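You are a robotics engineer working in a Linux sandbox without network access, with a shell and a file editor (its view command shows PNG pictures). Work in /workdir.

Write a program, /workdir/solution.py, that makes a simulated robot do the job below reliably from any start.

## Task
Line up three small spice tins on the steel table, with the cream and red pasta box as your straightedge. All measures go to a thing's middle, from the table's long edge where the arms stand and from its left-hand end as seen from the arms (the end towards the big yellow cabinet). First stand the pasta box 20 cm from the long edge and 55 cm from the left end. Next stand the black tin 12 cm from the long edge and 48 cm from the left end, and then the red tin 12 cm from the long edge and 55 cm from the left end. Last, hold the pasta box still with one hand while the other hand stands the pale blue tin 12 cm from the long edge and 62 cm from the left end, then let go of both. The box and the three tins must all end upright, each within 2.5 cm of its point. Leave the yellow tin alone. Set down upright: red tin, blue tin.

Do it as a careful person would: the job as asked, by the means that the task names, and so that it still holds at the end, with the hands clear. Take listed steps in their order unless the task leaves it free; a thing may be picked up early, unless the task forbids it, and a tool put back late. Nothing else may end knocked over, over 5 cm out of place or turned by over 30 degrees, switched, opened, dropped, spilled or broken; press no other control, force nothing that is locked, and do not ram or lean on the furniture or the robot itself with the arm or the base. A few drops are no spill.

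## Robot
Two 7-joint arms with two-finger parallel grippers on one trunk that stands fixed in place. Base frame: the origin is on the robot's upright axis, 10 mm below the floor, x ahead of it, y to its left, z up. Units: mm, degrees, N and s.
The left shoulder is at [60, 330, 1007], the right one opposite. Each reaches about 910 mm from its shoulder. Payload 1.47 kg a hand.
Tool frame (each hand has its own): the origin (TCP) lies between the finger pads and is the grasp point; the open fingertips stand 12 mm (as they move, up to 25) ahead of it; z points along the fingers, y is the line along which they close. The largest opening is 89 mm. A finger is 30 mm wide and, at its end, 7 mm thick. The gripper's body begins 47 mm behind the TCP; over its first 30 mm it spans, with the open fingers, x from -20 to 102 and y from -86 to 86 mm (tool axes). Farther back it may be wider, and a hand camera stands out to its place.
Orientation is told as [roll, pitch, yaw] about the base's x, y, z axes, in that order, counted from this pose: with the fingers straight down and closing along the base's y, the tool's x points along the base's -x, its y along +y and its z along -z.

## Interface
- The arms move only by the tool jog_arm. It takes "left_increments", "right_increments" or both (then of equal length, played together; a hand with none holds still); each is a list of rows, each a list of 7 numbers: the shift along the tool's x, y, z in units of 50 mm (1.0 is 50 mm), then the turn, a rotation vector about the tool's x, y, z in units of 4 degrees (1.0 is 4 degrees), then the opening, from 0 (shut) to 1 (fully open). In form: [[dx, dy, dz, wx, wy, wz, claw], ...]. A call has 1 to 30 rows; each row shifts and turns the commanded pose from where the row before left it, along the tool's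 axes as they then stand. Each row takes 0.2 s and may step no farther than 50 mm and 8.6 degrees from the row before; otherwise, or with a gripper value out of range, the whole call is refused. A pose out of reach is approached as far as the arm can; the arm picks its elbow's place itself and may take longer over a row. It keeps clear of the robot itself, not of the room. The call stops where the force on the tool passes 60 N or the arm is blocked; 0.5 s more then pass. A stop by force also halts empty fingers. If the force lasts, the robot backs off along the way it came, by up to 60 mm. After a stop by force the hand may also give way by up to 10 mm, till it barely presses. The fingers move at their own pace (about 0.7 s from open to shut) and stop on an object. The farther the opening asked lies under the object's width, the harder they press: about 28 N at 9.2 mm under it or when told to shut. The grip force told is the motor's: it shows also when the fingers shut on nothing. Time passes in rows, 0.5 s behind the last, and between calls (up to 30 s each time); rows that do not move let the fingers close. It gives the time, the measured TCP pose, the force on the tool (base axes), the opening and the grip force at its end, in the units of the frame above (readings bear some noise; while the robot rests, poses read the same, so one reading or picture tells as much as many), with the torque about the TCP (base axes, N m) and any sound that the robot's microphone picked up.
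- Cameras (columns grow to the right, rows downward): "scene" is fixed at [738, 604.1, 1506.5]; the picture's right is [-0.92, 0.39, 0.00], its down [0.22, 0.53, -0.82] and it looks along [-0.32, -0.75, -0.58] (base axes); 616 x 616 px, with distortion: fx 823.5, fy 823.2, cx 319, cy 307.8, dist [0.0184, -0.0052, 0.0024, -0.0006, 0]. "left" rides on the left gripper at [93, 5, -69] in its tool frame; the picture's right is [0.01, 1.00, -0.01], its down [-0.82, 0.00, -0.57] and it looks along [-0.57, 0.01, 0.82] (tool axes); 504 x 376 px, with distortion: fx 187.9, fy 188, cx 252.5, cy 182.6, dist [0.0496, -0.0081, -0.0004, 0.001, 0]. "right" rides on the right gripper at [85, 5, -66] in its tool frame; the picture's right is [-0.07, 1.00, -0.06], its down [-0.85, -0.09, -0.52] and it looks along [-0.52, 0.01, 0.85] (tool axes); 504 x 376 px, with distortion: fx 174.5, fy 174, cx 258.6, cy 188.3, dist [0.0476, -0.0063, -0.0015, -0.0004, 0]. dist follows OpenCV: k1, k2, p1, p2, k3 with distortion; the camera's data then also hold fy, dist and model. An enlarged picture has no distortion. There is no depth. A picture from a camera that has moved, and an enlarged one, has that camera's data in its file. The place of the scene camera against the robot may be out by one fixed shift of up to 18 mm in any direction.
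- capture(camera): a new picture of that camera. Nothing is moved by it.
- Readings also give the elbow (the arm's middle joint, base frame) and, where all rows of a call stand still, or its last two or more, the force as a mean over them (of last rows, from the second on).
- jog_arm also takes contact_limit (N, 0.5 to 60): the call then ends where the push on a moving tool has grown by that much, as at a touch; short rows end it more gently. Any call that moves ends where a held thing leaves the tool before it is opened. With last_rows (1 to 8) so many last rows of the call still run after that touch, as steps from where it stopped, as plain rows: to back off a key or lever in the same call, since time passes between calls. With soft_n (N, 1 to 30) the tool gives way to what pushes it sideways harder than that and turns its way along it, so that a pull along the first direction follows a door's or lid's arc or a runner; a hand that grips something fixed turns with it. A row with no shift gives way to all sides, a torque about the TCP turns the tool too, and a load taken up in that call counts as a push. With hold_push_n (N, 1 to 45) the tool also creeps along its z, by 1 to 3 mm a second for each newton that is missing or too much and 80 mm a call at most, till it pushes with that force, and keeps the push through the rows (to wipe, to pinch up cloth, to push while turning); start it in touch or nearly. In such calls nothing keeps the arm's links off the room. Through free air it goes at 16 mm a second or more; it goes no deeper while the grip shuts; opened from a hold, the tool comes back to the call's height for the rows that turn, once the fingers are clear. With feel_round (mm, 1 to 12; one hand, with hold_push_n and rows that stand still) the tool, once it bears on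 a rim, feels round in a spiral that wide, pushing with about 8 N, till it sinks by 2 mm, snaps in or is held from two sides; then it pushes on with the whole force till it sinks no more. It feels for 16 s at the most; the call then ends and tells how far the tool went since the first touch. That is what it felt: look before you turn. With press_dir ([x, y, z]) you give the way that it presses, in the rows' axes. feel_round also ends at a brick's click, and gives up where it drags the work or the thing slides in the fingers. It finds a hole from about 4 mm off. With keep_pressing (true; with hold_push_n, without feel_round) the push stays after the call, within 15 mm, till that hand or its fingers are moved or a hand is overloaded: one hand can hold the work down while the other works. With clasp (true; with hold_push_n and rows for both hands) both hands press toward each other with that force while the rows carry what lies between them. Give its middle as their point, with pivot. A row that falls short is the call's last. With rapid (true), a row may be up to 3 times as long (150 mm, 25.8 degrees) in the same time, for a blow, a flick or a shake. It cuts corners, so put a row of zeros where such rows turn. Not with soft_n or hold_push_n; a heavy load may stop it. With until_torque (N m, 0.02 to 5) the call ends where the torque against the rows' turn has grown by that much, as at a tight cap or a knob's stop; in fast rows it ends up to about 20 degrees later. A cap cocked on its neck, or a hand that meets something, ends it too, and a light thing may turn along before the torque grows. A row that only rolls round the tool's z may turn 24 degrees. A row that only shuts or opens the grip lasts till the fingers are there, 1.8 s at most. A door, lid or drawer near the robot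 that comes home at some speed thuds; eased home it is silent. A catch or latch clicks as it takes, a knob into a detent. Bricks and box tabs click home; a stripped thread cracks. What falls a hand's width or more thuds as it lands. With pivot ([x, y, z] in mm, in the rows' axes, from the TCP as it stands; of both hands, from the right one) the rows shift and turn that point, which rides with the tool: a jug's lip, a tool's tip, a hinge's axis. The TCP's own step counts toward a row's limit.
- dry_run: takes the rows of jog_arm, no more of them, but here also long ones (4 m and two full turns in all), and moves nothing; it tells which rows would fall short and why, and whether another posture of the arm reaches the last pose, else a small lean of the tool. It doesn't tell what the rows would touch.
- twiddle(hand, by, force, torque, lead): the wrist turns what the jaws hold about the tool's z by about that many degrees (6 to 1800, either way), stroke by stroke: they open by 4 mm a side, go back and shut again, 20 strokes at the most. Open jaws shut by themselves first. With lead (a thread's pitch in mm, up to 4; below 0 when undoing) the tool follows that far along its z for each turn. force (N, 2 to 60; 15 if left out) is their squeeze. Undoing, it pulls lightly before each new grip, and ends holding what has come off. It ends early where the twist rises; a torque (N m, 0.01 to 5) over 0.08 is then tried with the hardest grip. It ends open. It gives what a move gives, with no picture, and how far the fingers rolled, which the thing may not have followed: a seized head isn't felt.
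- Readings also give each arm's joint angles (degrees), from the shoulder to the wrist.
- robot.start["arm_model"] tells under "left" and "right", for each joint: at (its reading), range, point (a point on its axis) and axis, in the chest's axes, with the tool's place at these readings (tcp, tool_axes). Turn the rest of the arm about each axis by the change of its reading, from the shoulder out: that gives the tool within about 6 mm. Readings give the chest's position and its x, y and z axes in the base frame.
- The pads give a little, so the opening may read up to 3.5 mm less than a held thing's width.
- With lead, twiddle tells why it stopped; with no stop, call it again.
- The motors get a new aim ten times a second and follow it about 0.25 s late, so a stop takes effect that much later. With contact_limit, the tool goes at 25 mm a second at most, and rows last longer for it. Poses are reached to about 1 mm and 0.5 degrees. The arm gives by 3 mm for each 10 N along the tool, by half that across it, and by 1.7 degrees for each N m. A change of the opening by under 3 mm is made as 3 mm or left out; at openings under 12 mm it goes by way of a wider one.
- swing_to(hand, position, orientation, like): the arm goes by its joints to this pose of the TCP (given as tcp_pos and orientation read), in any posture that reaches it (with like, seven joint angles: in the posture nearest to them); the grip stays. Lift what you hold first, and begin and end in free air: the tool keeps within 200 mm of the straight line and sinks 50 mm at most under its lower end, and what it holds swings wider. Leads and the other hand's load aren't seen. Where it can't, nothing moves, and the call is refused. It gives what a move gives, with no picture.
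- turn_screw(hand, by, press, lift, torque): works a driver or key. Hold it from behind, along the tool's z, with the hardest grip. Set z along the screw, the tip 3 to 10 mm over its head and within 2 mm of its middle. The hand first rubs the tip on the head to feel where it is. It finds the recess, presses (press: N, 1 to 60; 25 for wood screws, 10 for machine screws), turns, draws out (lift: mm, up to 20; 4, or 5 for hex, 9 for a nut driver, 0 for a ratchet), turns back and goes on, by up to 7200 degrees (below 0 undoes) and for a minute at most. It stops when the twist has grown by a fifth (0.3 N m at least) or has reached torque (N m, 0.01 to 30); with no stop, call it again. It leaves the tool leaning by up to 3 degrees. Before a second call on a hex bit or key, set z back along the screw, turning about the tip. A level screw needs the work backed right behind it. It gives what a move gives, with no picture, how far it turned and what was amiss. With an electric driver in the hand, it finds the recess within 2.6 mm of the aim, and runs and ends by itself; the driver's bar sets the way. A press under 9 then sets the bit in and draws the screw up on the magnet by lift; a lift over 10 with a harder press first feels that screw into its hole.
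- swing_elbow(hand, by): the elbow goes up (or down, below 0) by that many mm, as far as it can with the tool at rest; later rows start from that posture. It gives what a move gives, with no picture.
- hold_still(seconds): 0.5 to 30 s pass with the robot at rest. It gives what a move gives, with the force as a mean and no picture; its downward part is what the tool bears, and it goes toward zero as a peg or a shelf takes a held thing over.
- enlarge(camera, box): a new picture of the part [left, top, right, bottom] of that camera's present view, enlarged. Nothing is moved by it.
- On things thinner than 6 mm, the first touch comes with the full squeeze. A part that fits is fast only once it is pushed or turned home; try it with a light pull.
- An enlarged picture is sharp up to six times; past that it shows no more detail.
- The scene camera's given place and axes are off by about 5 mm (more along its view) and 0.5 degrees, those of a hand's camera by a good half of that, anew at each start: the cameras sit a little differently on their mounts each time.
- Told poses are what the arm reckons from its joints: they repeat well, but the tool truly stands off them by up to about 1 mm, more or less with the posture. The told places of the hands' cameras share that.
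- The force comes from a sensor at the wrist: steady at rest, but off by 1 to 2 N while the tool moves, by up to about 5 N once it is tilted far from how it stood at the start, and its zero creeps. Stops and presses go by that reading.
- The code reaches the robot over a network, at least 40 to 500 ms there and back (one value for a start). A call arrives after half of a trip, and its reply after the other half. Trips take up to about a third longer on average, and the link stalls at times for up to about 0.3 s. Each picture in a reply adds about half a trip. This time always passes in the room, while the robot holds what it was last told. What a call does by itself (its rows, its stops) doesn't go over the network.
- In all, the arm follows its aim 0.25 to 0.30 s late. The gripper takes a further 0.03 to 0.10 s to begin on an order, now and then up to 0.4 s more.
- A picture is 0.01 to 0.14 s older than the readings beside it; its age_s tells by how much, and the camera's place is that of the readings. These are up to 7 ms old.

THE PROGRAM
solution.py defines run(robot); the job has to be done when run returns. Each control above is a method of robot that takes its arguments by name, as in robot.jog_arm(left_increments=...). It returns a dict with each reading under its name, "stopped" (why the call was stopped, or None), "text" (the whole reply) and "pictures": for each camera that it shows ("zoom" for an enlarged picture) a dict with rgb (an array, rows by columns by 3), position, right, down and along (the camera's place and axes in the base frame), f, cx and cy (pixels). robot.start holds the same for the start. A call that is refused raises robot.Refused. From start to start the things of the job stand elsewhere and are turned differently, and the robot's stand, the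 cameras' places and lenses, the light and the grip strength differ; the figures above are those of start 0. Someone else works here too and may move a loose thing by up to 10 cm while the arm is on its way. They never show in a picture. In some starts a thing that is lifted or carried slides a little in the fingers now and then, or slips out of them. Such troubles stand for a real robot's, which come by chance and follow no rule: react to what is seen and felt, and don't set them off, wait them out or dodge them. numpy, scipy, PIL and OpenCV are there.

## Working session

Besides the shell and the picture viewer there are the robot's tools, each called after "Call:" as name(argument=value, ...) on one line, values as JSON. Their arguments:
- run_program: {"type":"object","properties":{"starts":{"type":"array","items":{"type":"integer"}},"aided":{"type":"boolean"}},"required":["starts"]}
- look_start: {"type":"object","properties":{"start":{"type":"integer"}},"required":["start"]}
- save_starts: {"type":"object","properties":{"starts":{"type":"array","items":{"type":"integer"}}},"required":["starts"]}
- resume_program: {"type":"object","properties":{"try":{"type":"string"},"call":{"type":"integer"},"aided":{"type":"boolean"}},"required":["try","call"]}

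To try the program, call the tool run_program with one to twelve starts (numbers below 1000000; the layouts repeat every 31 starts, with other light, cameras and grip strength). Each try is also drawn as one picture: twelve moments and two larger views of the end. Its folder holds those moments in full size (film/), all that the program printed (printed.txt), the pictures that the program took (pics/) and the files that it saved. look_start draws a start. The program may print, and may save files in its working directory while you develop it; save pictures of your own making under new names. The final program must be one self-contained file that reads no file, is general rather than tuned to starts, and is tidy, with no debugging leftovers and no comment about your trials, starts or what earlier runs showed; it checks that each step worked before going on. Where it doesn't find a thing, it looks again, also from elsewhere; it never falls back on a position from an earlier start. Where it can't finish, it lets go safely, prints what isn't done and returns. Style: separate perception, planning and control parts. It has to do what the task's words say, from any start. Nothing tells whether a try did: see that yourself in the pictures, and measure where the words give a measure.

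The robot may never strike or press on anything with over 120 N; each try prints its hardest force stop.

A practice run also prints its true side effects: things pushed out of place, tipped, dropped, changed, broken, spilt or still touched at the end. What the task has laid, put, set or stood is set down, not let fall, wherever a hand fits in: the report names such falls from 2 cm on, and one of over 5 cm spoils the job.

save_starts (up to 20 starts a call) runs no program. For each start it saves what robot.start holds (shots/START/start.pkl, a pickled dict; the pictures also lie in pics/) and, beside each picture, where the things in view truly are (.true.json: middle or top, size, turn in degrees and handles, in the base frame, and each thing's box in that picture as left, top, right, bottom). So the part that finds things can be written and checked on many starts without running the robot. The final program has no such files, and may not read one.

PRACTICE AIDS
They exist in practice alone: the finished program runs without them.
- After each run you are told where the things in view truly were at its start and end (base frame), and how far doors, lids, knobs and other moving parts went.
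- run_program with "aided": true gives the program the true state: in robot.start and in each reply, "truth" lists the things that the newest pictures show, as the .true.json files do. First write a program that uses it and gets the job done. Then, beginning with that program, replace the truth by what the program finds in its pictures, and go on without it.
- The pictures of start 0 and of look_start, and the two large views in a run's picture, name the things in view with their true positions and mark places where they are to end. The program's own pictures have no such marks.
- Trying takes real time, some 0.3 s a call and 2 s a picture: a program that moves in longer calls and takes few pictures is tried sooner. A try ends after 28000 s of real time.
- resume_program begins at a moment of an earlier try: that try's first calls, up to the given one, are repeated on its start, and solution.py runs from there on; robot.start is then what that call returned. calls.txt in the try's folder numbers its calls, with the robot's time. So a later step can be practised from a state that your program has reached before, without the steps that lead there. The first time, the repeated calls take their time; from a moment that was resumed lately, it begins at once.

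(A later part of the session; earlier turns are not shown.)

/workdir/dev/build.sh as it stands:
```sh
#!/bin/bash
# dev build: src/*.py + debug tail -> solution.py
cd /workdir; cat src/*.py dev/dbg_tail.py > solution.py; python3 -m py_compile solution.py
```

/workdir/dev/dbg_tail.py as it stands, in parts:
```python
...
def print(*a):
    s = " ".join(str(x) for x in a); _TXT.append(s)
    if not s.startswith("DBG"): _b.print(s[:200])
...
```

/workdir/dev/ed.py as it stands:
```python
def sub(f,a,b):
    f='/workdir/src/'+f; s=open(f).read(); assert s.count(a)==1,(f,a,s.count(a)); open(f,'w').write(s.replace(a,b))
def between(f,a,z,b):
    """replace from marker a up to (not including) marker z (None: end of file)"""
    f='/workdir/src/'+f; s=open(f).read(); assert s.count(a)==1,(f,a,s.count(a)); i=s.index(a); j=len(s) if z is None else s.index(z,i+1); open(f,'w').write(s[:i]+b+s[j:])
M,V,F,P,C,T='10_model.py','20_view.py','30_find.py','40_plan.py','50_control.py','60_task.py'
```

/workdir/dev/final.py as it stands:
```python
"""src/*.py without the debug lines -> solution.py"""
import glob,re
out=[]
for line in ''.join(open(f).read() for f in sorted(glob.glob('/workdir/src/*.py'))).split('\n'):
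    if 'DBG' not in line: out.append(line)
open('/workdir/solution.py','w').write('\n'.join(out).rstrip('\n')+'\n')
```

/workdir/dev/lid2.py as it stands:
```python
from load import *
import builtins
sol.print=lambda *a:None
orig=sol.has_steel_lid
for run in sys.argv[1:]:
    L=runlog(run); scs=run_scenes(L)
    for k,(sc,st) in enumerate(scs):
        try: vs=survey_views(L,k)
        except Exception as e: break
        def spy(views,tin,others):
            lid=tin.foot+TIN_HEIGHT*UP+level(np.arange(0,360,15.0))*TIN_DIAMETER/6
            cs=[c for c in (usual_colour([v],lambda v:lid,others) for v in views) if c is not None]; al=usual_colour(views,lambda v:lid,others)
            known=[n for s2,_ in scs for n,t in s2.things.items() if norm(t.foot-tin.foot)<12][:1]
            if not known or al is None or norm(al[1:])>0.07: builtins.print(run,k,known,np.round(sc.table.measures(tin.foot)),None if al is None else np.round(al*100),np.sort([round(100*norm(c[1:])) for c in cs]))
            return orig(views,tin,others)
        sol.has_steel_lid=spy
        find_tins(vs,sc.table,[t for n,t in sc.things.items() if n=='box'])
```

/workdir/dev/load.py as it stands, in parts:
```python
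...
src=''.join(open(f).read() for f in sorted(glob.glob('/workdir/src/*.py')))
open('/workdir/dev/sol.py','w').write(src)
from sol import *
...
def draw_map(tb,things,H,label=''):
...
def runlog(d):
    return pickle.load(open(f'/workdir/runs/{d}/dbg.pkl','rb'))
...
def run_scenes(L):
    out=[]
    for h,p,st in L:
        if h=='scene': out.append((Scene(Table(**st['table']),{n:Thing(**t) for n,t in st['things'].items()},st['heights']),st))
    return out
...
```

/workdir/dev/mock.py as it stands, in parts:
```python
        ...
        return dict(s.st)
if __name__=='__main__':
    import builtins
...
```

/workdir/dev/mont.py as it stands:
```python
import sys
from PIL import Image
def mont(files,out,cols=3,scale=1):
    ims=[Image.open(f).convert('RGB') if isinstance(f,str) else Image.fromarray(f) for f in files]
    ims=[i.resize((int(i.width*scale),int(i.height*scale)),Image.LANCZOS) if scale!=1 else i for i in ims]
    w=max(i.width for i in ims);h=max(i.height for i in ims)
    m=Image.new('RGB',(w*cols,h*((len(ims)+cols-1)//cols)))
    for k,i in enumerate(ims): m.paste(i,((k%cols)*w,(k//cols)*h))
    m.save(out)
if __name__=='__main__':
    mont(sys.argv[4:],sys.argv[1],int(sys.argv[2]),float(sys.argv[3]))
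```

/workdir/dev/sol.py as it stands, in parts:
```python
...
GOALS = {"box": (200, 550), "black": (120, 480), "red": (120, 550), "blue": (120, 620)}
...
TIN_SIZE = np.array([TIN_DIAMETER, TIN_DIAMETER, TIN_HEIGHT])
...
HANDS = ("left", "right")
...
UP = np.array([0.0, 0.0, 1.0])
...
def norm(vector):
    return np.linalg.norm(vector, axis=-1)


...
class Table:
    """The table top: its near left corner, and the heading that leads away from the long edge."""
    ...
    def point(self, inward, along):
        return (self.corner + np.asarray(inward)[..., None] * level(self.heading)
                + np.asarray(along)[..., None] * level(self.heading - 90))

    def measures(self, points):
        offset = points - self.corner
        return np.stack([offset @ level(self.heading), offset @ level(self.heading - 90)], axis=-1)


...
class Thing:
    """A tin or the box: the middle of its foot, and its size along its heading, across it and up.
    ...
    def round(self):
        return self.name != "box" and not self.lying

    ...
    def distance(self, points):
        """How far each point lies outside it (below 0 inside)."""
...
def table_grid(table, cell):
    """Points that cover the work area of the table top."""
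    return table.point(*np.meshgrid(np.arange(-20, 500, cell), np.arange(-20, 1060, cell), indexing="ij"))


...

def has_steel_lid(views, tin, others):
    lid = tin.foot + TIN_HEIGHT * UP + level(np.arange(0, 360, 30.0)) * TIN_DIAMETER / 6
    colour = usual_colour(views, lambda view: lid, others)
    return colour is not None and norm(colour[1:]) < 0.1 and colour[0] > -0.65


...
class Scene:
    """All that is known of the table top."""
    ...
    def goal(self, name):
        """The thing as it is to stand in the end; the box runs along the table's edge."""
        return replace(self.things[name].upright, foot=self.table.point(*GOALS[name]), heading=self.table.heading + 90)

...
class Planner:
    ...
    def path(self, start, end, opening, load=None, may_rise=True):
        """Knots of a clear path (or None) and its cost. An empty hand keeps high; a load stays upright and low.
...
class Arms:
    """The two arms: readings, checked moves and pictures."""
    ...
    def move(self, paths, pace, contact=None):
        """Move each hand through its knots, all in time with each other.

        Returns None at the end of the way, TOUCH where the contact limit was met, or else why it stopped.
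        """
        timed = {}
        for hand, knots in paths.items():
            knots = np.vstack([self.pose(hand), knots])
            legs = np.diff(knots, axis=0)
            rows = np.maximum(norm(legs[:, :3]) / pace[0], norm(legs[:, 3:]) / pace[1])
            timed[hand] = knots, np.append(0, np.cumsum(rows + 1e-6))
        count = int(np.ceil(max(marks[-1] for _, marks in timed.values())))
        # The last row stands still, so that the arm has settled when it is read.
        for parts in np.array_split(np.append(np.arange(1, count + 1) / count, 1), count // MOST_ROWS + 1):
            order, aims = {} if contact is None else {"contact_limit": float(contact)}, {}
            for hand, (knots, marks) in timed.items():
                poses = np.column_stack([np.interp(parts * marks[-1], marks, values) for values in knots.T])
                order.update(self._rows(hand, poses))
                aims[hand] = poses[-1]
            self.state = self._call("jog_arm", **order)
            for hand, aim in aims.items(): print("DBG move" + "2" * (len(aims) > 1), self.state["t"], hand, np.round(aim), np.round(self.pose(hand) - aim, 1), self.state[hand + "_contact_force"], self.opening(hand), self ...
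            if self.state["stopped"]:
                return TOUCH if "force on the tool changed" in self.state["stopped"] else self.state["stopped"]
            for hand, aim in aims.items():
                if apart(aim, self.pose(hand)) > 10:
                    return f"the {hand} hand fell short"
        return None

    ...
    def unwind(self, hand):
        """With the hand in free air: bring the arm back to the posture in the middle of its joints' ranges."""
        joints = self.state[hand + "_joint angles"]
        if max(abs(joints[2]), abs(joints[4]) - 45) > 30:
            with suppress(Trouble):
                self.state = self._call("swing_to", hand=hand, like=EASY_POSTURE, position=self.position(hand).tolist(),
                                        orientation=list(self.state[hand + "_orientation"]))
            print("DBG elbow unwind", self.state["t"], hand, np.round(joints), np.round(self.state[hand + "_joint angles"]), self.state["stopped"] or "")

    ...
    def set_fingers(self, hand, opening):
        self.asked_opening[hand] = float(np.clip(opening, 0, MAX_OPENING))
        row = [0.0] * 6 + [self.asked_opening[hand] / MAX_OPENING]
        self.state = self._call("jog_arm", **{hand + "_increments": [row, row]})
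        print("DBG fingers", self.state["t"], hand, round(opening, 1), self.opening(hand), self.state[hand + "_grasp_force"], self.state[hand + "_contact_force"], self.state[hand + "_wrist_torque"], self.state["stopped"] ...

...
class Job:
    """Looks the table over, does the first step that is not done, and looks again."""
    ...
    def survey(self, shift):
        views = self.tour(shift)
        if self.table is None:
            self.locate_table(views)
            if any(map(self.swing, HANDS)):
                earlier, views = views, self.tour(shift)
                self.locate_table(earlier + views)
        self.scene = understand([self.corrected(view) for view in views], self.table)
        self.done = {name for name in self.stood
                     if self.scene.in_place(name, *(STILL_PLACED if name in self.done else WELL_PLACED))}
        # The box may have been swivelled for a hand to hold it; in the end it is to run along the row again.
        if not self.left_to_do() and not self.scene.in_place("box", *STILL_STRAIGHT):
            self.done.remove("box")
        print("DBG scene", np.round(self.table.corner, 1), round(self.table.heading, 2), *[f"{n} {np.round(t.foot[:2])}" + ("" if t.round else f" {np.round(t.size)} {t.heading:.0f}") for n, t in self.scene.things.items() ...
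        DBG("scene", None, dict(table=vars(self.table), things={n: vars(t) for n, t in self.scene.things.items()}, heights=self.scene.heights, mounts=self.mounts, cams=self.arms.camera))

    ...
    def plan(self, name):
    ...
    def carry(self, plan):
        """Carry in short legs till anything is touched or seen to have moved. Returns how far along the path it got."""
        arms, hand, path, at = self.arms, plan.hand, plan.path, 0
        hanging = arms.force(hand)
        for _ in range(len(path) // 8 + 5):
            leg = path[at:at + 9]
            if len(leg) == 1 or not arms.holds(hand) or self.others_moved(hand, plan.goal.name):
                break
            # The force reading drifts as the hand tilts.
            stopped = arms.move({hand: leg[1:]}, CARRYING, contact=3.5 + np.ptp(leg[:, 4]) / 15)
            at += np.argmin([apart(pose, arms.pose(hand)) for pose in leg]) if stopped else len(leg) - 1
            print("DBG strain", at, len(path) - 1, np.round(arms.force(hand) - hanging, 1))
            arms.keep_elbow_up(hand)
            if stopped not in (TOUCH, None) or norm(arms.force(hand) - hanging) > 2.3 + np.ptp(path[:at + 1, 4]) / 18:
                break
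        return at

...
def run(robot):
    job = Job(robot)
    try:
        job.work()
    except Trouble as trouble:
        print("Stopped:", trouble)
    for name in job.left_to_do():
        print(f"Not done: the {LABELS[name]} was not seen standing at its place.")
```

View /workdir/dev/m0.png

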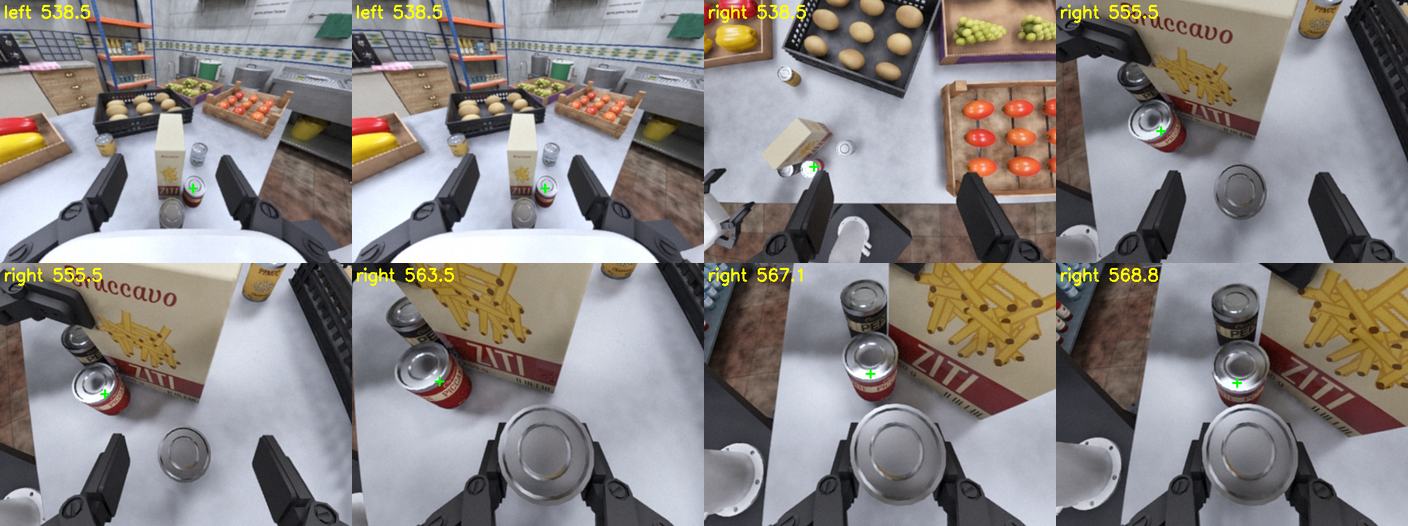

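```bash
cd /workdir/dev && ls ../runs/*/dbg.pkl | cut -d/ -f3 | grep -v "^00[6-9]\|026" | timeout 550 xargs -P 2 -n 1 python3 lid2.py > /tmp/lid.txt 2>&1; python3 - <<'EOF'
import re,numpy as np
T,F=[],[]
for l in open('/tmp/lid.txt'):
    g=re.findall(r'\[([^\]]*)\]',l)
    if len(g)<4: print(l.strip()[:120]) if "'" in l else 0; continue
    c=np.array(g[2].split(),float); (T if g[0] else F).append((round(np.hypot(*c[1:]),1),l.strip()))
print(len(T),len(F))
for x in sorted(T)[-8:]: print(x)
for x in sorted(F)[:12]: print(x)
EOF
```

```text
6 474
(np.float64(8.1), "030_start213 5 ['black'] [118. 479.] [-43.   4.   7.] [ 4  5  6 10 14 15 21]")
(np.float64(8.9), "030_start213 4 ['black'] [117. 479.] [-44.   4.   8.] [ 4  4  5 11 13 21 22]")
(np.float64(8.9), "030_start213 6 ['black'] [119. 479.] [-42.   4.   8.] [ 4  4  5 10 12 15 19]")
(np.float64(8.9), "030_start58 4 ['black'] [119. 477.] [-33.   4.   8.] [ 2  2  2  9 10 11 14 14]")
(np.float64(8.9), "030_start58 7 ['black'] [119. 476.] [-34.   4.   8.] [ 2  2  2  9 10 13 16 17]")
(np.float64(10.3), "030_start58 5 ['black'] [121. 476.] [-35.   5.   9.] [ 2  2  4  8 12 13 14 16]")
(np.float64(5.8), '012_start15 4 [] [479. 893.] [-158.    5.    3.] [5 5 8 9]')
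(np.float64(8.6), '030_start121 4 [] [484. 479.] [-141.    7.    5.] [ 5  7 10 17]')
(np.float64(8.6), '030_start121 6 [] [484. 480.] [-134.    7.    5.] [ 5  8 10 17]')
(np.float64(9.2), '030_start121 1 [] [484. 480.] [-139.    7.    6.] [ 6  7  8 15]')
(np.float64(26.8), '011_start17 0 [] [462. 579.] [-4. 12. 24.] [25 25 26 26 26 27 27 27 28]')
(np.float64(26.8), '011_start17 1 [] [462. 579.] [-4. 12. 24.] [25 25 26 26 26 27 27 28 28]')
(np.float64(26.8), '011_start17 2 [] [462. 579.] [-5. 12. 24.] [25 25 26 26 27 27 27 27 28]')
(np.float64(26.8), '011_start17 3 [] [462. 579.] [-5. 12. 24.] [25 25 26 26 26 27 27 28 28]')
(np.float64(26.8), '011_start17 4 [] [462. 580.] [-5. 12. 24.] [25 25 26 26 26 27 28 28 28]')
(np.float64(29.5), '011_start17 0 [] [458. 697.] [-10.  14.  26.] [28 28 29 29 29 30 31 32]')
(np.float64(29.5), '011_start17 1 [] [458. 697.] [-10.  14.  26.] [28 29 29 29 29 30 30 30]')
(np.float64(29.5), '011_start17 2 [] [457. 698.] [-11.  14.  26.] [28 29 29 29 29 30 31 32]')
```

```bash
cd /workdir && cat > /tmp/e6.py <<'EOF'
import sys; sys.path.insert(0,'/workdir/dev')
from ed import *
sub(F,'''def has_steel_lid(views, tin, others):
''','''def has_steel_lid(views, tin, others):
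    """Whether the top is grey. A lid in the shade of something mirrors a little of its colour."""
''')
sub(F,'norm(colour[1:]) < 0.1 and colour[0] > -0.65','norm(colour[1:]) < 0.1 - 0.2 * min(colour[0], 0) and colour[0] > -0.65')
EOF
python3 /tmp/e6.py && dev/build.sh && cd dev && cat > synth.py <<'EOF'
"""synth.py seed...: the planner and the task on a random layout, with a kinematic robot and perfect perception"""
import sys,builtins,traceback; sys.path.insert(0,'/workdir/dev')
from mock import *
import copy
L=runlog('027_start28'); base=run_scenes(L)[0][0]
M=base.table.measures(table_grid(base.table,5))
def layout(seed):
    r=np.random.default_rng(seed); U=r.uniform
    h=U(-7,7) if seed<1000 else r.choice([-1,1])*U(10,50)
    tb=Table(np.zeros(3),h); tb=Table(np.array([0,0,U(888,910)])-tb.point(U(-500,-400),U(400,500)),h)
    k=U(0,1); size=np.array([120+20*k,51+9*k,173+29*k]); ye=U(300,415)
    H=base.heights.copy(); H[(M[...,0]<440)&(M[...,1]<200)]=0
    n=int((390-ye)/10); back=H*(M[...,1]<890)
    if n>0: H=np.maximum(H,np.vstack([back[n:]]+[back[-1:]]*n))
    while True:
        T={'box':Thing('box',tb.point(U(155,min(350,ye+10)),U(150,365)),size,h+90)}
        for nm,a,b in (('black',(60,235),(135,355)),('red',(24,132),(247,454)),('blue',(70,237),(655,832)),('yellow',(ye,ye),(470,470))):
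            T[nm]=Thing(nm,tb.point(U(*a),U(*b)),TIN_SIZE)
        if all(a.distance(b.foot+30*UP)>45 for a in T.values() for b in T.values() if a is not b and b.name!='box'): break
    cl=[]
    for zone,p in ((((60,240),(60,125)),.6),(((50,260),(800,895)),.6),(((200,360),(150,800)),.25)):
        if U()<p:
            rad,ht=[(40,220),(32,240),(39,270),(48,200),(45,145),(55,175)][r.integers(6)]
            for _ in range(30):
                m=np.array([U(*zone[0]),U(*zone[1])]); c=tb.point(*m)+30*UP
                if all(t.distance(c)>rad+45 for t in T.values()) and min(norm(m-g) for g in GOALS.values())>rad+120:
                    H=np.maximum(H,(norm(M-m)<rad+7)*(ht+20)); cl.append((*np.round(m).astype(int).tolist(),rad,ht)); break
    return Scene(tb,T,H),cl
class SMock(Mock):
    def __init__(s,scene):
        s.scene=scene; s.pics={h:[p for hh,p,_ in L if hh==h and p is not None] for h in HANDS}
        s.st=dict(L[0][2]); s.st['stopped']=None; s.start=dict(s.st,pictures={h:s.pics[h][0] for h in HANDS}); s.held={}; s.n={h:0 for h in HANDS}
sol.Arms.view=lambda *a:None; sol.Job.corrected=lambda s,v:v; sol.mount_errors=lambda v:{}
sol.confirm=lambda v,t:t; sol.is_gone=lambda v,t:False
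push0=sol.Job.push
def setup(seed):
    sc,cl=layout(seed); m=SMock(sc); sol.find_table=lambda v:sc.table; sol.understand=lambda v,t:copy.deepcopy(m.scene)
    def push(self,plan):
        b=copy.deepcopy(m.scene.things['box']); del m.scene.things['box']
        try: push0(self,plan)
        finally: m.scene.things['box']=replace(plan.goal,heading=b.heading+0.63*(plan.goal.heading-b.heading))
    sol.Job.push=push
    return m,cl
if __name__=='__main__':
  for seed in map(int,sys.argv[1:]):
    m,cl=setup(seed); sc=m.scene; log=[]; sol.print=lambda *a: log.append(' '.join(map(str,a)))
    head=f"robot {np.round(sc.table.measures(np.zeros(3))).astype(int)} h{sc.table.heading:.0f} "+' '.join(f"{n} {np.round(sc.table.measures(t.foot)).astype(int)}" for n,t in sc.things.items())+f' {cl}'
    t0=time.time()
    try: sol.run(m)
    except Exception: log.append('CRASH '+traceback.format_exc())
    said=[l for l in log if not l.startswith('DBG')]; rounds=sum(l.startswith('DBG scene') for l in log)
    os.makedirs('/workdir/dev/synth',exist_ok=True)
    open(f'/workdir/dev/synth/{seed}.txt','w').write(head+'\n'+'\n'.join(l for l in log if not l.startswith(("DBG move","DBG strain","DBG elbow",'DBG fingers')))+'\n')
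    bad=any(l.startswith(('Not done','CRASH')) for l in said)
    builtins.print(seed,'FAIL' if bad else 'ok','rounds',rounds,'cpu',round(time.time()-t0),*([head,sorted({l[15:] for l in said if l.startswith('Look')})] if said or rounds>7 else []),flush=True)
EOF
sed -i "s#^open('/workdir/dev/sol.py','w').write(src)#if not os.path.exists('/workdir/dev/sol.py') or open('/workdir/dev/sol.py').read()!=src: open('/workdir/dev/sol.py','w').write(src)#" load.py
OMP_NUM_THREADS=1 timeout 500 python3 synth.py 0 1
```

```text
(no output)
```

```bash
cd /workdir/dev && ls synth 2>&1; uptime; ps aux --sort=-%cpu | head -4 | cut -c1-150; cat > /tmp/s0.py <<'EOF'
import sys; sys.path.insert(0,'/workdir/dev')
from synth import *
m,cl=setup(int(sys.argv[1])); sc=m.scene; t0=time.time()
print(np.round(sc.table.measures(np.zeros(3))),sc.table.heading,{n:np.round(sc.table.measures(t.foot)) for n,t in sc.things.items()},cl)
mont([draw_map(sc.table,sc.things.values(),sc.heights)],'/workdir/dev/m0.png',1)
sol.print=lambda *a: None if str(a[0]).startswith(("DBG move","DBG strain","DBG elbow",'DBG fingers')) else builtins.print(round(time.time()-t0),*a,flush=True)
sol.run(m)
EOF
OMP_NUM_THREADS=1 timeout 240 python3 /tmp/s0.py 0 | cut -c1-220
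```

```text
ls: cannot access 'synth': No such file or directory
 15:53:57 up  1:05,  0 users,  load average: 0.88, 0.99, 0.77
USER       PID %CPU %MEM    VSZ   RSS TTY      STAT START   TIME COMMAND
root         1  0.3  0.3  64660 12568 ?        S<Ll 14:48   0:14 /process_api --firecracker-init --addr 0.0.0.0:2024 --max-ws-buffer-size 32768 --bloc
root       449  0.2  0.0      0     0 ?        I    14:48   0:09 [kdamond.0]
[-496.  402.] 1.9174636225003603 {'box': array([273., 307.]), 'black': array([155., 341.]), 'red': array([112., 248.]), 'blue': array([213., 661.]), 'yellow': array([405., 470.])} [(139, 803, 40, 220), (360, 788, 32, 240
0 DBG scene [482.2 418.  893.9] 1.92 box [766. 120.] [136.  58. 197.] 92 black [649.  83.] red [603. 174.] blue [ 717. -235.] yellow [903. -38.] done set()
4 DBG plan box left 8.7 [7.6 3.5 1.4 1.1] offset 31 depth 48 [ 764.  156. 1043.  -88.   88.] 89 [ 699.  -90. 1043.  -88.   88.] rise 30
8 DBG scene [482.2 418.  893.9] 1.92 box [ 700. -125.] [136.  58. 197.] 92 black [649.  83.] red [603. 174.] blue [ 717. -235.] yellow [903. -38.] done {'box'}
12 DBG plan black left 3.9 [3.  0.7 1.  0.9] offset 0 depth 29 [647.  80. 930.  52.  47.] 89 [615. -58. 930.   8.  47.] rise 30
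17 DBG scene [482.2 418.  893.9] 1.92 box [ 700. -125.] [136.  58. 197.] 92 black [618. -58.] red [603. 174.] blue [ 717. -235.] yellow [903. -38.] done {'black', 'box'}
21 DBG plan red right 9.4 [7.  0.6 5.  2.3] offset 0 depth 29 [ 602.  173.  930. -105.  -25.] 89 [ 619. -129.  930. -128.  -25.] rise 30
25 DBG scene [482.2 418.  893.9] 1.92 box [ 700. -125.] [136.  58. 197.] 92 black [618. -58.] red [ 621. -128.] blue [ 717. -235.] yellow [903. -38.] done {'black', 'red', 'box'}
205 Looking again: no way was found to move the pale blue tin
205 DBG scene [482.2 418.  893.9] 1.92 box [ 700. -125.] [136.  58. 197.] 92 black [618. -58.] red [ 621. -128.] blue [ 717. -235.] yellow [903. -38.] done {'black', 'red', 'box'}
```

```bash
cd /workdir/dev && sed -i 's/^push0=sol.Job.push/push0=sol.Job.push; sol.OTHER_SIGHTS=sol.OTHER_SIGHTS[:1]/' synth.py && export OMP_NUM_THREADS=1 OPENBLAS_NUM_THREADS=1; (python3 synth.py $(seq 0 2 58) > synthA.log 2>&1 & python3 synth.py $(seq 1 2 59) > synthB.log 2>&1; wait; sort -n synthA.log synthB.log | sed 's/  */ /g; s/\[ /[/g')
```

```text
Still running in the background as job /tmp/bash_jobs.1000/4aa7775ce760 (pid 2938).
```

```bash
cd /workdir; cat /tmp/bash_jobs.1000/4aa7775ce760/rc 2>/dev/null; cat dev/synthA.log dev/synthB.log; wc -l src/*; cat dev/synth.py
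```

```text
0 FAIL rounds 4 cpu 212 robot [-496  402] h2 box [273 307] black [155 341] red [112 248] blue [213 661] yellow [405 470] [(139, 803, 40, 220), (360, 788, 32, 240)] ['no way was found to move the pale blue tin']
2 ok rounds 5 cpu 45
4 ok rounds 5 cpu 42
6 ok rounds 6 cpu 90
8 ok rounds 5 cpu 114
10 ok rounds 5 cpu 41
12 ok rounds 6 cpu 139
14 ok rounds 5 cpu 43
16 ok rounds 6 cpu 100
1 ok rounds 6 cpu 135
3 ok rounds 5 cpu 47
5 ok rounds 5 cpu 41
7 ok rounds 6 cpu 206
9 ok rounds 5 cpu 41
11 ok rounds 5 cpu 47
13 ok rounds 5 cpu 44
15 ok rounds 6 cpu 109
17 ok rounds 5 cpu 42
19 ok rounds 5 cpu 49
21 ok rounds 5 cpu 40
23 ok rounds 5 cpu 43
  141 src/10_model.py
  151 src/20_view.py
  521 src/30_find.py
  437 src/40_plan.py
  132 src/50_control.py
  371 src/60_task.py
 1753 total
"""synth.py seed...: the planner and the task on a random layout, with a kinematic robot and perfect perception"""
import sys,builtins,traceback; sys.path.insert(0,'/workdir/dev')
from mock import *
import copy
L=runlog('027_start28'); base=run_scenes(L)[0][0]
M=base.table.measures(table_grid(base.table,5))
def layout(seed):
    r=np.random.default_rng(seed); U=r.uniform
    h=U(-7,7) if seed<1000 else r.choice([-1,1])*U(10,50)
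    tb=Table(np.zeros(3),h); tb=Table(np.array([0,0,U(888,910)])-tb.point(U(-500,-400),U(400,500)),h)
    k=U(0,1); size=np.array([120+20*k,51+9*k,173+29*k]); ye=U(300,415)
    H=base.heights.copy(); H[(M[...,0]<440)&(M[...,1]<200)]=0
    n=int((390-ye)/10); back=H*(M[...,1]<890)
    if n>0: H=np.maximum(H,np.vstack([back[n:]]+[back[-1:]]*n))
    while True:
        T={'box':Thing('box',tb.point(U(155,min(350,ye+10)),U(150,365)),size,h+90)}
        for nm,a,b in (('black',(60,235),(135,355)),('red',(24,132),(247,454)),('blue',(70,237),(655,832)),('yellow',(ye,ye),(470,470))):
            T[nm]=Thing(nm,tb.point(U(*a),U(*b)),TIN_SIZE)
        if all(a.distance(b.foot+30*UP)>45 for a in T.values() for b in T.values() if a is not b and b.name!='box'): break
    cl=[]
    for zone,p in ((((60,240),(60,125)),.6),(((50,260),(800,895)),.6),(((200,360),(150,800)),.25)):
        if U()<p:
            rad,ht=[(40,220),(32,240),(39,270),(48,200),(45,145),(55,175)][r.integers(6)]
            for _ in range(30):
                m=np.array([U(*zone[0]),U(*zone[1])]); c=tb.point(*m)+30*UP
                if all(t.distance(c)>rad+45 for t in T.values()) and min(norm(m-g) for g in GOALS.values())>rad+120:
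                    H=np.maximum(H,(norm(M-m)<rad+7)*(ht+20)); cl.append((*np.round(m).astype(int).tolist(),rad,ht)); break
    return Scene(tb,T,H),cl
class SMock(Mock):
    def __init__(s,scene):
        s.scene=scene; s.pics={h:[p for hh,p,_ in L if hh==h and p is not None] for h in HANDS}
        s.st=dict(L[0][2]); s.st['stopped']=None; s.start=dict(s.st,pictures={h:s.pics[h][0] for h in HANDS}); s.held={}; s.n={h:0 for h in HANDS}
sol.Arms.view=lambda *a:None; sol.Job.corrected=lambda s,v:v; sol.mount_errors=lambda v:{}
sol.confirm=lambda v,t:t; sol.is_gone=lambda v,t:False
push0=sol.Job.push; sol.OTHER_SIGHTS=sol.OTHER_SIGHTS[:1]
def setup(seed):
    sc,cl=layout(seed); m=SMock(sc); sol.find_table=lambda v:sc.table; sol.understand=lambda v,t:copy.deepcopy(m.scene)
    def push(self,plan):
        b=copy.deepcopy(m.scene.things['box']); del m.scene.things['box']
        try: push0(self,plan)
        finally: m.scene.things['box']=replace(plan.goal,heading=b.heading+0.63*(plan.goal.heading-b.heading))
    sol.Job.push=push
    return m,cl
if __name__=='__main__':
  for seed in map(int,sys.argv[1:]):
    m,cl=setup(seed); sc=m.scene; log=[]; sol.print=lambda *a: log.append(' '.join(map(str,a)))
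    head=f"robot {np.round(sc.table.measures(np.zeros(3))).astype(int)} h{sc.table.heading:.0f} "+' '.join(f"{n} {np.round(sc.table.measures(t.foot)).astype(int)}" for n,t in sc.things.items())+f' {cl}'
    t0=time.time()
    try: sol.run(m)
    except Exception: log.append('CRASH '+traceback.format_exc())
    said=[l for l in log if not l.startswith('DBG')]; rounds=sum(l.startswith('DBG scene') for l in log)
    os.makedirs('/workdir/dev/synth',exist_ok=True)
    open(f'/workdir/dev/synth/{seed}.txt','w').write(head+'\n'+'\n'.join(l for l in log if not l.startswith(("DBG move","DBG strain","DBG elbow",'DBG fingers')))+'\n')
    bad=any(l.startswith(('Not done','CRASH')) for l in said)
    builtins.print(seed,'FAIL' if bad else 'ok','rounds',rounds,'cpu',round(time.time()-t0),*([head,sorted({l[15:] for l in said if l.startswith('Look')})] if said or rounds>7 else []),flush=True)
```

```bash
cd /workdir; python3 dev/final.py; grep -c DBG solution.py; wc solution.py; sed -n 1,420p solution.py
```

```text
0
 1733 10522 86879 solution.py
"""Line up three spice tins in front of the pasta box on the steel table.

Parts: the robot's geometry, perception (pictures to a model of the table top),
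planning (grasps and paths in that model), control (moves with checks) and the task.
Units are mm, degrees and N, in the base frame.
"""
from contextlib import suppress
from copy import copy
from dataclasses import dataclass, replace
from heapq import merge
from itertools import chain, groupby, islice, product

import cv2
import numpy as np
from scipy import ndimage, optimize, signal
from scipy.spatial.transform import Rotation

# Where each thing's middle is to stand: (from the long edge, from the left end).
GOALS = {"box": (200, 550), "black": (120, 480), "red": (120, 550), "blue": (120, 620)}
WITH_BOX_HELD = "blue"
TIN_DIAMETER, TIN_HEIGHT = 48.0, 62.0
TIN_SIZE = np.array([TIN_DIAMETER, TIN_DIAMETER, TIN_HEIGHT])


class Trouble(Exception):
    """A step did not work out as planned."""


# =====================================================================================
# Geometry of the robot
#
# A hand's pose is [x, y, z, heading, lean]. The fingers always close along a level line.
# Heading is the compass direction of the hand's camera side; lean swings the fingers
# from straight down towards that side.
# =====================================================================================

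HANDS = ("left", "right")
OTHER = {"left": "right", "right": "left"}
SHOULDER = {"left": np.array([60.0, 330.0, 1007.0]), "right": np.array([60.0, -330.0, 1007.0])}
UPPER_ARM, FOREARM, WRIST_OFFSET, HAND_LENGTH = 297.7, 351.2, 76.0, 247.0
MAX_OPENING = 89.0
UP = np.array([0.0, 0.0, 1.0])
FINGERS_DOWN = np.diag([-1.0, 1.0, -1.0])


def norm(vector):
    return np.linalg.norm(vector, axis=-1)


def unit(vector):
    return vector / np.maximum(norm(vector), 1e-9)[..., None]


def dot(a, b):
    return np.sum(a * b, axis=-1)


def across(vector, axis):
    """The unit direction of the part of vector that is square to the unit axis."""
    return unit(vector - dot(vector, axis)[..., None] * axis)


def wrap(angle, period=360.0):
    return (angle + period / 2) % period - period / 2


def level(heading):
    """The level unit vector with this compass direction."""
    angle = np.radians(heading)
    return np.stack([np.cos(angle), np.sin(angle), np.zeros_like(angle)], axis=-1)


def bearing(vector):
    return np.degrees(np.arctan2(vector[..., 1], vector[..., 0]))


def tool_axes(pose):
    """The tool's x, y and z axes as columns, for any array of poses."""
    ahead, lean = level(pose[..., 3]), np.radians(pose[..., 4])[..., None]
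    x = ahead * np.cos(lean) + UP * np.sin(lean)
    z = ahead * np.sin(lean) - UP * np.cos(lean)
    return np.stack([x, np.cross(z, x), z], axis=-1)


def unwound(hand, position, heading):
    """The heading counted so that turning evenly towards it never passes the wrist's end stop."""
    outward = bearing(position - SHOULDER[hand])
    return outward + wrap(heading - outward)


def fingertip(opening):
    """How far the fingertips stand ahead of the TCP; the linkage swings them out as they shut."""
    return np.sqrt(54.7 ** 2 - (opening / 2 - 9.5) ** 2) - 29.0


def hand_spheres(opening, camera):
    """Spheres [x, y, z, radius] that fill the gripper and its camera, in the tool frame."""
    tip, half = fingertip(opening), opening / 2
    housing = np.asarray(camera) + [7, 0, -12]
    strut = np.array([35.0, 0.0, -122.0])
    spheres = [[*housing, 21], [*(0.6 * housing + 0.4 * strut), 10], [*(0.3 * housing + 0.7 * strut), 10],
               [0, 0, -163, 46], [0, 0, -205, 42], [0, 0, -HAND_LENGTH, 42]]
    for side in (-1, 1):
        spheres += [[x, side * (half + 7), tip - back, 7.5] for x in (-9, 9) for back in (6, 19, 32)]
        spheres += [[0, side * (half + 10), tip - 47, 13], [0, side * (half + 25), tip - 62, 13],
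                    [0, side * (half + 29), -66, 15]]
        spheres += [[x, side * y, -62, 17] for x in (-11, 11) for y in (12, 36)]
        spheres += [[0, side * 22, -92, 31], [0, side * 14, -125, 37], [-41, side * 9, -91, 16], [-41, side * 9, -109, 16]]
    return np.array(spheres, float)


def arm_posture(hand, pose):
    """Spheres from the wrist to the elbow with the elbow up, and the slack (about mm) left
    before the arm is stretched or a wrist joint is at its end."""
    axes = tool_axes(pose)
    x, z = axes[..., 0], axes[..., 2]
    shoulder = SHOULDER[hand]
    back = pose[..., :3] - HAND_LENGTH * z
    elbow = shoulder + 200 * UP
    for _ in range(3):
        offset = across(elbow + 75 * UP - back, z)
        wrist = back + WRIST_OFFSET * offset
        span = norm(wrist - shoulder)
        line = unit(wrist - shoulder)
        along = np.clip((span ** 2 + UPPER_ARM ** 2 - FOREARM ** 2) / (2 * span), -UPPER_ARM, UPPER_ARM)
        elbow = shoulder + along[..., None] * line + np.sqrt(UPPER_ARM ** 2 - along ** 2)[..., None] * across(UP, line)
    roll = np.degrees(np.arccos(np.clip(-dot(offset, x), -1, 1)))
    bend = np.degrees(np.arccos(np.clip(dot(unit(wrist - elbow - 75 * UP), z), -1, 1)))
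    slack = np.minimum.reduce([UPPER_ARM + FOREARM - span, span - 200, 2 * (165 - roll), bend - 14])
    centres = [(wrist + back) / 2 + 15 * z] + [wrist + part * (elbow - wrist) for part in np.linspace(0, 1, 6)]
    radii = np.broadcast_to(np.array([46.0, 62, 58, 52, 50, 50, 50])[:, None], slack.shape + (7, 1))
    return np.concatenate([np.stack(centres, axis=-2), radii], axis=-1), slack


def riding(pose, spheres):
    """Tool-frame spheres in the base frame, for any array of poses."""
    centres = pose[..., None, :3] + spheres[:, :3] @ np.swapaxes(tool_axes(pose), -1, -2)
    return np.concatenate([centres, np.broadcast_to(spheres[:, 3:], centres.shape[:-1] + (1,))], axis=-1)


# =====================================================================================
# Perception
# =====================================================================================

def disc(radius):
    return cv2.getStructuringElement(cv2.MORPH_ELLIPSE, (2 * radius + 1, 2 * radius + 1))


def morph(mask, operation, radius):
    return cv2.morphologyEx(mask.astype(np.uint8), operation, disc(radius)).astype(bool)


def blur(image, sigma):
    return cv2.GaussianBlur(np.asarray(image, np.float32), (0, 0), sigma)


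def sample(image, pixels):
    """The image's values at an array of [column, row] places; 0 outside it."""
    flat = pixels.reshape(-1, 2).astype(np.float32)
    padded = np.resize(flat, (len(flat) // 1024 + 1, 1024, 2))
    values = cv2.remap(np.asarray(image, np.float32), padded, None, cv2.INTER_LINEAR)
    return values.reshape(-1, *image.shape[2:])[:len(flat)].reshape(pixels.shape[:-1] + image.shape[2:])


class View:
    """One picture with its camera, the part that the robot leaves open, and the bare table in it.

    colour holds [lightness, redness, yellowness] as logarithms against the table's own
    colour, which takes out the camera's brightness and colour cast.
    """

    def __init__(self, hand, picture, robot_spheres):
        self.hand, self.rgb = hand, np.ascontiguousarray(picture["rgb"], np.uint8)
        self.origin = np.array(picture["position"], float)
        self.axes = np.array([picture["right"], picture["down"], picture["along"]], float)
        self.focal = np.array([picture["f"], picture.get("fy", picture["f"])], float)
        self.centre = np.array([picture["cx"], picture["cy"]], float)
        self.distortion = np.array(picture.get("dist", np.zeros(5)), float)
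        red, green, blue = np.moveaxis(np.log(self.rgb.astype(np.float32) + 12), -1, 0)
        self.colour = np.dstack([(red + green + blue) / 3, red - green, (red + green) / 2 - blue])
        self.burnt_out = np.median(blur(self.rgb, 0.7), axis=-1) > 249
        self.open = ~self._covered(robot_spheres)
        self.bare = self._bare_table()

    def project(self, points):
        """[column, row] of each point; far outside the picture for those out of view."""
        local = (points - self.origin) @ self.axes.T
        depth = np.maximum(local[..., 2], 1e-3)
        x, y = local[..., 0] / depth, local[..., 1] / depth
        shrink = np.minimum(1, 20 / np.maximum(np.hypot(x, y), 1e-9))
        x, y = x * shrink, y * shrink
        k1, k2, p1, p2 = self.distortion[:4]
        r2 = np.minimum(x * x + y * y, norm(self.centre / self.focal) ** 2)
        gain = 1 + k1 * r2 + k2 * r2 * r2
        bent = np.stack([x * gain + 2 * p1 * x * y + p2 * (r2 + 2 * x * x),
                         y * gain + 2 * p2 * x * y + p1 * (r2 + 2 * y * y)], axis=-1)
        return bent * self.focal + self.centre

    def rays(self, pixels):
        matrix = np.array([[self.focal[0], 0, self.centre[0]], [0, self.focal[1], self.centre[1]], [0, 0, 1]])
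        flat = cv2.undistortPoints(np.array(pixels, float).reshape(-1, 1, 2), matrix, self.distortion)[:, 0]
        return np.column_stack([flat, np.ones(len(flat))]) @ self.axes

    def sees(self, points):
        return sample(self.open, self.project(points)) > 0.99

    def sees_table(self, points):
        """Whether the sight line through each point ends on bare table."""
        return sample(morph(self.bare, cv2.MORPH_DILATE, 1), self.project(points)) > 0.5

    def outline(self, points):
        """The mask of the convex body with these corner points."""
        mask = np.zeros(self.colour.shape[:2], np.uint8)
        cv2.fillConvexPoly(mask, cv2.convexHull(np.round(self.project(points)).astype(np.int32)), 1)
        return mask.astype(bool)

    def _covered(self, spheres):
        mask = np.zeros(self.colour.shape[:2], bool)
        turn = np.linspace(0, 2 * np.pi, 16, endpoint=False)[:, None]
        for *centre, radius in spheres:
            sight = centre - self.origin
            if sight @ self.axes[2] > 0.5 * radius and norm(sight) > 1.5 * radius:
                side = across(self.axes[0], unit(sight))
                ring = np.cos(turn) * side + np.sin(turn) * np.cross(unit(sight), side)
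                mask |= self.outline(centre + (radius + 6) * ring)
        return mask

    def _bare_table(self):
        """Large, smooth patches of the commonest bright colour. Also balances colour on it."""
        soft = blur(self.colour, 1.0)
        soft[..., 1:] = blur(self.colour, 1.6)[..., 1:]
        slope = np.zeros(soft.shape[:2], np.float32)
        for order in ((1, 0), (0, 1)):
            change = cv2.Sobel(soft, cv2.CV_32F, *order) / 8
            # A shadow's slope is the same over a wide patch, so its median there cancels it.
            coded = np.clip(change[..., 0], -0.025, 0.025) * 4000 + 128.5
            change[..., 0] -= (cv2.medianBlur(coded.astype(np.uint8), 11) - 128.0) / 4000
            slope = np.hypot(slope, norm(change))
        bright = self.open & (soft[..., 0] > np.percentile(soft[..., 0][self.open], 92) - 0.3)
        calm = bright & (slope <= np.percentile(slope[bright], 60))
        white = np.median(soft[calm], axis=0)
        self.colour -= white
        soft -= white
        limit = max(0.008, 3.4 * np.median(slope[calm])) * np.exp(-1.2 * np.minimum(soft[..., 0], 0))
        plain = self.open & (slope < limit) & (norm(soft[..., 1:]) < 0.06) & (soft[..., 0] > -0.6)
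        labels, _ = ndimage.label(morph(~ndimage.binary_opening(~plain, np.ones((2, 2))), cv2.MORPH_ERODE, 4))
        areas = np.bincount(labels.ravel())
        whiter = np.bincount(labels.ravel(), soft[..., 0].ravel()) > 0.08 * areas
        areas[0] = 0
        return ndimage.binary_dilation((areas > np.where(whiter, 0.6, 0.08) * areas.max())[labels], iterations=9, mask=plain)


def remounted(view, error):
    """A view's origin and axes with its camera shifted and turned by error, in the camera's own axes."""
    return view.origin + error[:3] @ view.axes, Rotation.from_rotvec(error[3:], degrees=True).as_matrix() @ view.axes


def mount_errors(views):
    """How each hand's camera sits off its told place, such that sight lines to the same spot meet."""
    sift, matcher = cv2.SIFT_create(contrastThreshold=0.015, enable_precise_upscale=True), cv2.BFMatcher()
    spots = []
    for view in views:
        places, looks = sift.detectAndCompute(cv2.cvtColor(view.rgb, cv2.COLOR_RGB2GRAY), view.open.astype(np.uint8))
        if len(places) > 10:
            spots.append((view, unit(view.rays([place.pt for place in places])) @ view.axes.T, looks))
    pairs = []
    for index, (view_a, rays_a, looks_a) in enumerate(spots):
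        for view_b, rays_b, looks_b in spots[:index]:
            same = [best for best, second in matcher.knnMatch(looks_a, looks_b, k=2) if best.distance < 0.75 * second.distance]
            pairs.append((view_a, rays_a[[m.queryIdx for m in same]], view_b, rays_b[[m.trainIdx for m in same]]))
    usual = np.array([3, 3, 3, 0.3, 0.3, 0.3])

    def by_hand(values):
        return dict(zip(HANDS, values.reshape(2, 6) * usual))

    def misses(values, spread):
        errors, gaps = by_hand(values), [values]
        for view_a, rays_a, view_b, rays_b in pairs:
            origin_a, axes_a = remounted(view_a, errors[view_a.hand])
            origin_b, axes_b = remounted(view_b, errors[view_b.hand])
            plane_a, plane_b = np.cross(origin_b - origin_a, rays_a @ axes_a), np.cross(origin_b - origin_a, rays_b @ axes_b)
            gap = np.degrees(dot(plane_a, rays_b @ axes_b) / (np.hypot(norm(plane_a), norm(plane_b)) + 1)) / spread
            gaps.append(gap / np.sqrt(1 + gap ** 2))
        return np.concatenate(gaps)

    values = np.zeros(12)
    for spread in (1.0, 0.5, 0.25):
        values = optimize.least_squares(misses, values, args=(spread,), max_nfev=15).x
    return by_hand(values)


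@dataclass
class Table:
    """The table top: its near left corner, and the heading that leads away from the long edge."""
    corner: np.ndarray
    heading: float

    @property
    def top(self):
        return self.corner[2]

    def point(self, inward, along):
        return (self.corner + np.asarray(inward)[..., None] * level(self.heading)
                + np.asarray(along)[..., None] * level(self.heading - 90))

    def measures(self, points):
        offset = points - self.corner
        return np.stack([offset @ level(self.heading), offset @ level(self.heading - 90)], axis=-1)


@dataclass
class Thing:
    """A tin or the box: the middle of its foot, and its size along its heading, across it and up.

    A tin that lies on its side has its lid towards its heading, and counts as a block.
    """
    name: str
    foot: np.ndarray
    size: np.ndarray
    heading: float = 0.0
    lying: bool = False

    @property
    def round(self):
        return self.name != "box" and not self.lying

    @property
    def upright(self):
        return replace(self, size=TIN_SIZE, lying=False) if self.lying else self

    @property
    def axes(self):
        return np.array([level(self.heading), level(self.heading + 90), UP])

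    @property
    def middle(self):
        return self.foot + self.size[2] / 2 * UP

    def near(self, other, distance, turn):
        in_line = self.round or abs(wrap(self.heading - other.heading, 360 if self.lying else 180)) < turn
        return self.lying == other.lying and in_line and norm(self.foot - other.foot) < distance

    def corners(self, grown=0.0):
        if self.round:
            ring = level(np.arange(0, 360, 20.0))[:, :2]
        else:
            ring = np.array([[1, 1], [-1, 1], [-1, -1], [1, -1]])
        signs = np.array([[*place, up] for up in (-1, 1) for place in ring])
        return self.middle + signs * (self.size / 2 + grown) @ self.axes

    def hides(self, origin, points):
        """Whether it stands between a camera and each point."""
        axes = replace(self, heading=bearing(origin - self.foot)).axes if self.round else self.axes
        start, run = (origin - self.middle) @ axes.T, (points - origin) @ axes.T + 1e-9
        one, other = (self.size / 2 - start) / run, (-self.size / 2 - start) / run
        return np.minimum(one, other).max(axis=-1) < np.minimum(np.maximum(one, other).min(axis=-1), 1)

    def distance(self, points):
        """How far each point lies outside it (below 0 inside)."""
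        local = (points - self.middle) @ self.axes.T
        if self.round:
            beyond = [np.hypot(local[..., 0], local[..., 1]) - self.size[0] / 2]
        else:
            beyond = [np.abs(local[..., k]) - self.size[k] / 2 for k in (0, 1)]
        beyond.append(np.abs(local[..., 2]) - self.size[2] / 2)
        return np.sqrt(sum(np.maximum(b, 0) ** 2 for b in beyond)) + np.minimum(np.maximum.reduce(beyond), 0)


def fit_edges(views, model, values, feature, reaches, slack):
    """Fit a model's edges to the pictures.

    model(values) gives points on the edges and each edge's outward direction;
    feature(view) gives an image that falls off outwards across them.
    reaches are the search widths in mm of the rounds; slack is how far each value may well move.
    Returns the values and the share of the points in view that lie on an edge.
    """
    first = np.array(values, float)
    values, share = first, 0.0
    images = [feature(view) for view in views]
    for reach in reaches:
        points, outward = model(values)
        found, tried = [], 0
        for view, image in zip(views, images):
            pixels = view.project(points)
            along = view.project(points + np.cross(UP, outward)) - pixels
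            normal = unit(along[:, ::-1] * [1, -1])
            normal *= np.sign(dot(normal, view.project(points + outward) - pixels))[:, None]
            scale = view.focal[0] / np.maximum((points - view.origin) @ view.axes[2], 50)
            steps = np.linspace(-1, 1, 41) * np.maximum(reach * scale, 2.0)[:, None]
            line = pixels[:, None] + steps[..., None] * normal[:, None]
            seen = sample(view.open, line).min(axis=1) > 0.99
            fall = sample(image, line - normal[:, None]) - sample(image, line + normal[:, None])
            index = np.flatnonzero(seen & (fall.max(axis=1) > 0.05))
            found.append((view, index, line[index, fall.argmax(axis=1)[index]], normal[index] / scale[index, None]))
            tried += seen.sum()

        def misses(trial):
            places = model(trial)[0]
            return np.concatenate([dot(view.project(places[index]) - edge, normal) for view, index, edge, normal in found])

        values = optimize.least_squares(lambda trial: np.append(misses(trial), (trial - first) / slack), values,
                                        loss="cauchy", f_scale=max(2.0, reach / 4), x_scale=slack, max_nfev=30).x
        share = (np.abs(misses(values)) < 4).sum() / max(tried, 20)
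    return values, share


def find_table(views):
    """The table top from where the bare patches end towards the robot and towards the left."""
    rims = []
    for view in views:
        filled = ndimage.binary_fill_holes(view.bare)
        dark = morph(view.open & (view.colour[..., 0] < -0.35), cv2.MORPH_DILATE, 4)
        rows, columns = np.nonzero(morph(filled, cv2.MORPH_GRADIENT, 1) & ~filled & dark)
        if len(rows):
            rims.append((view, view.rays(np.column_stack([columns, rows])), filled))

    def rim_points(top, outward):
        found = []
        for view, rays, filled in rims:
            points = view.origin + rays * ((top - view.origin[2]) / rays[:, 2:])
```

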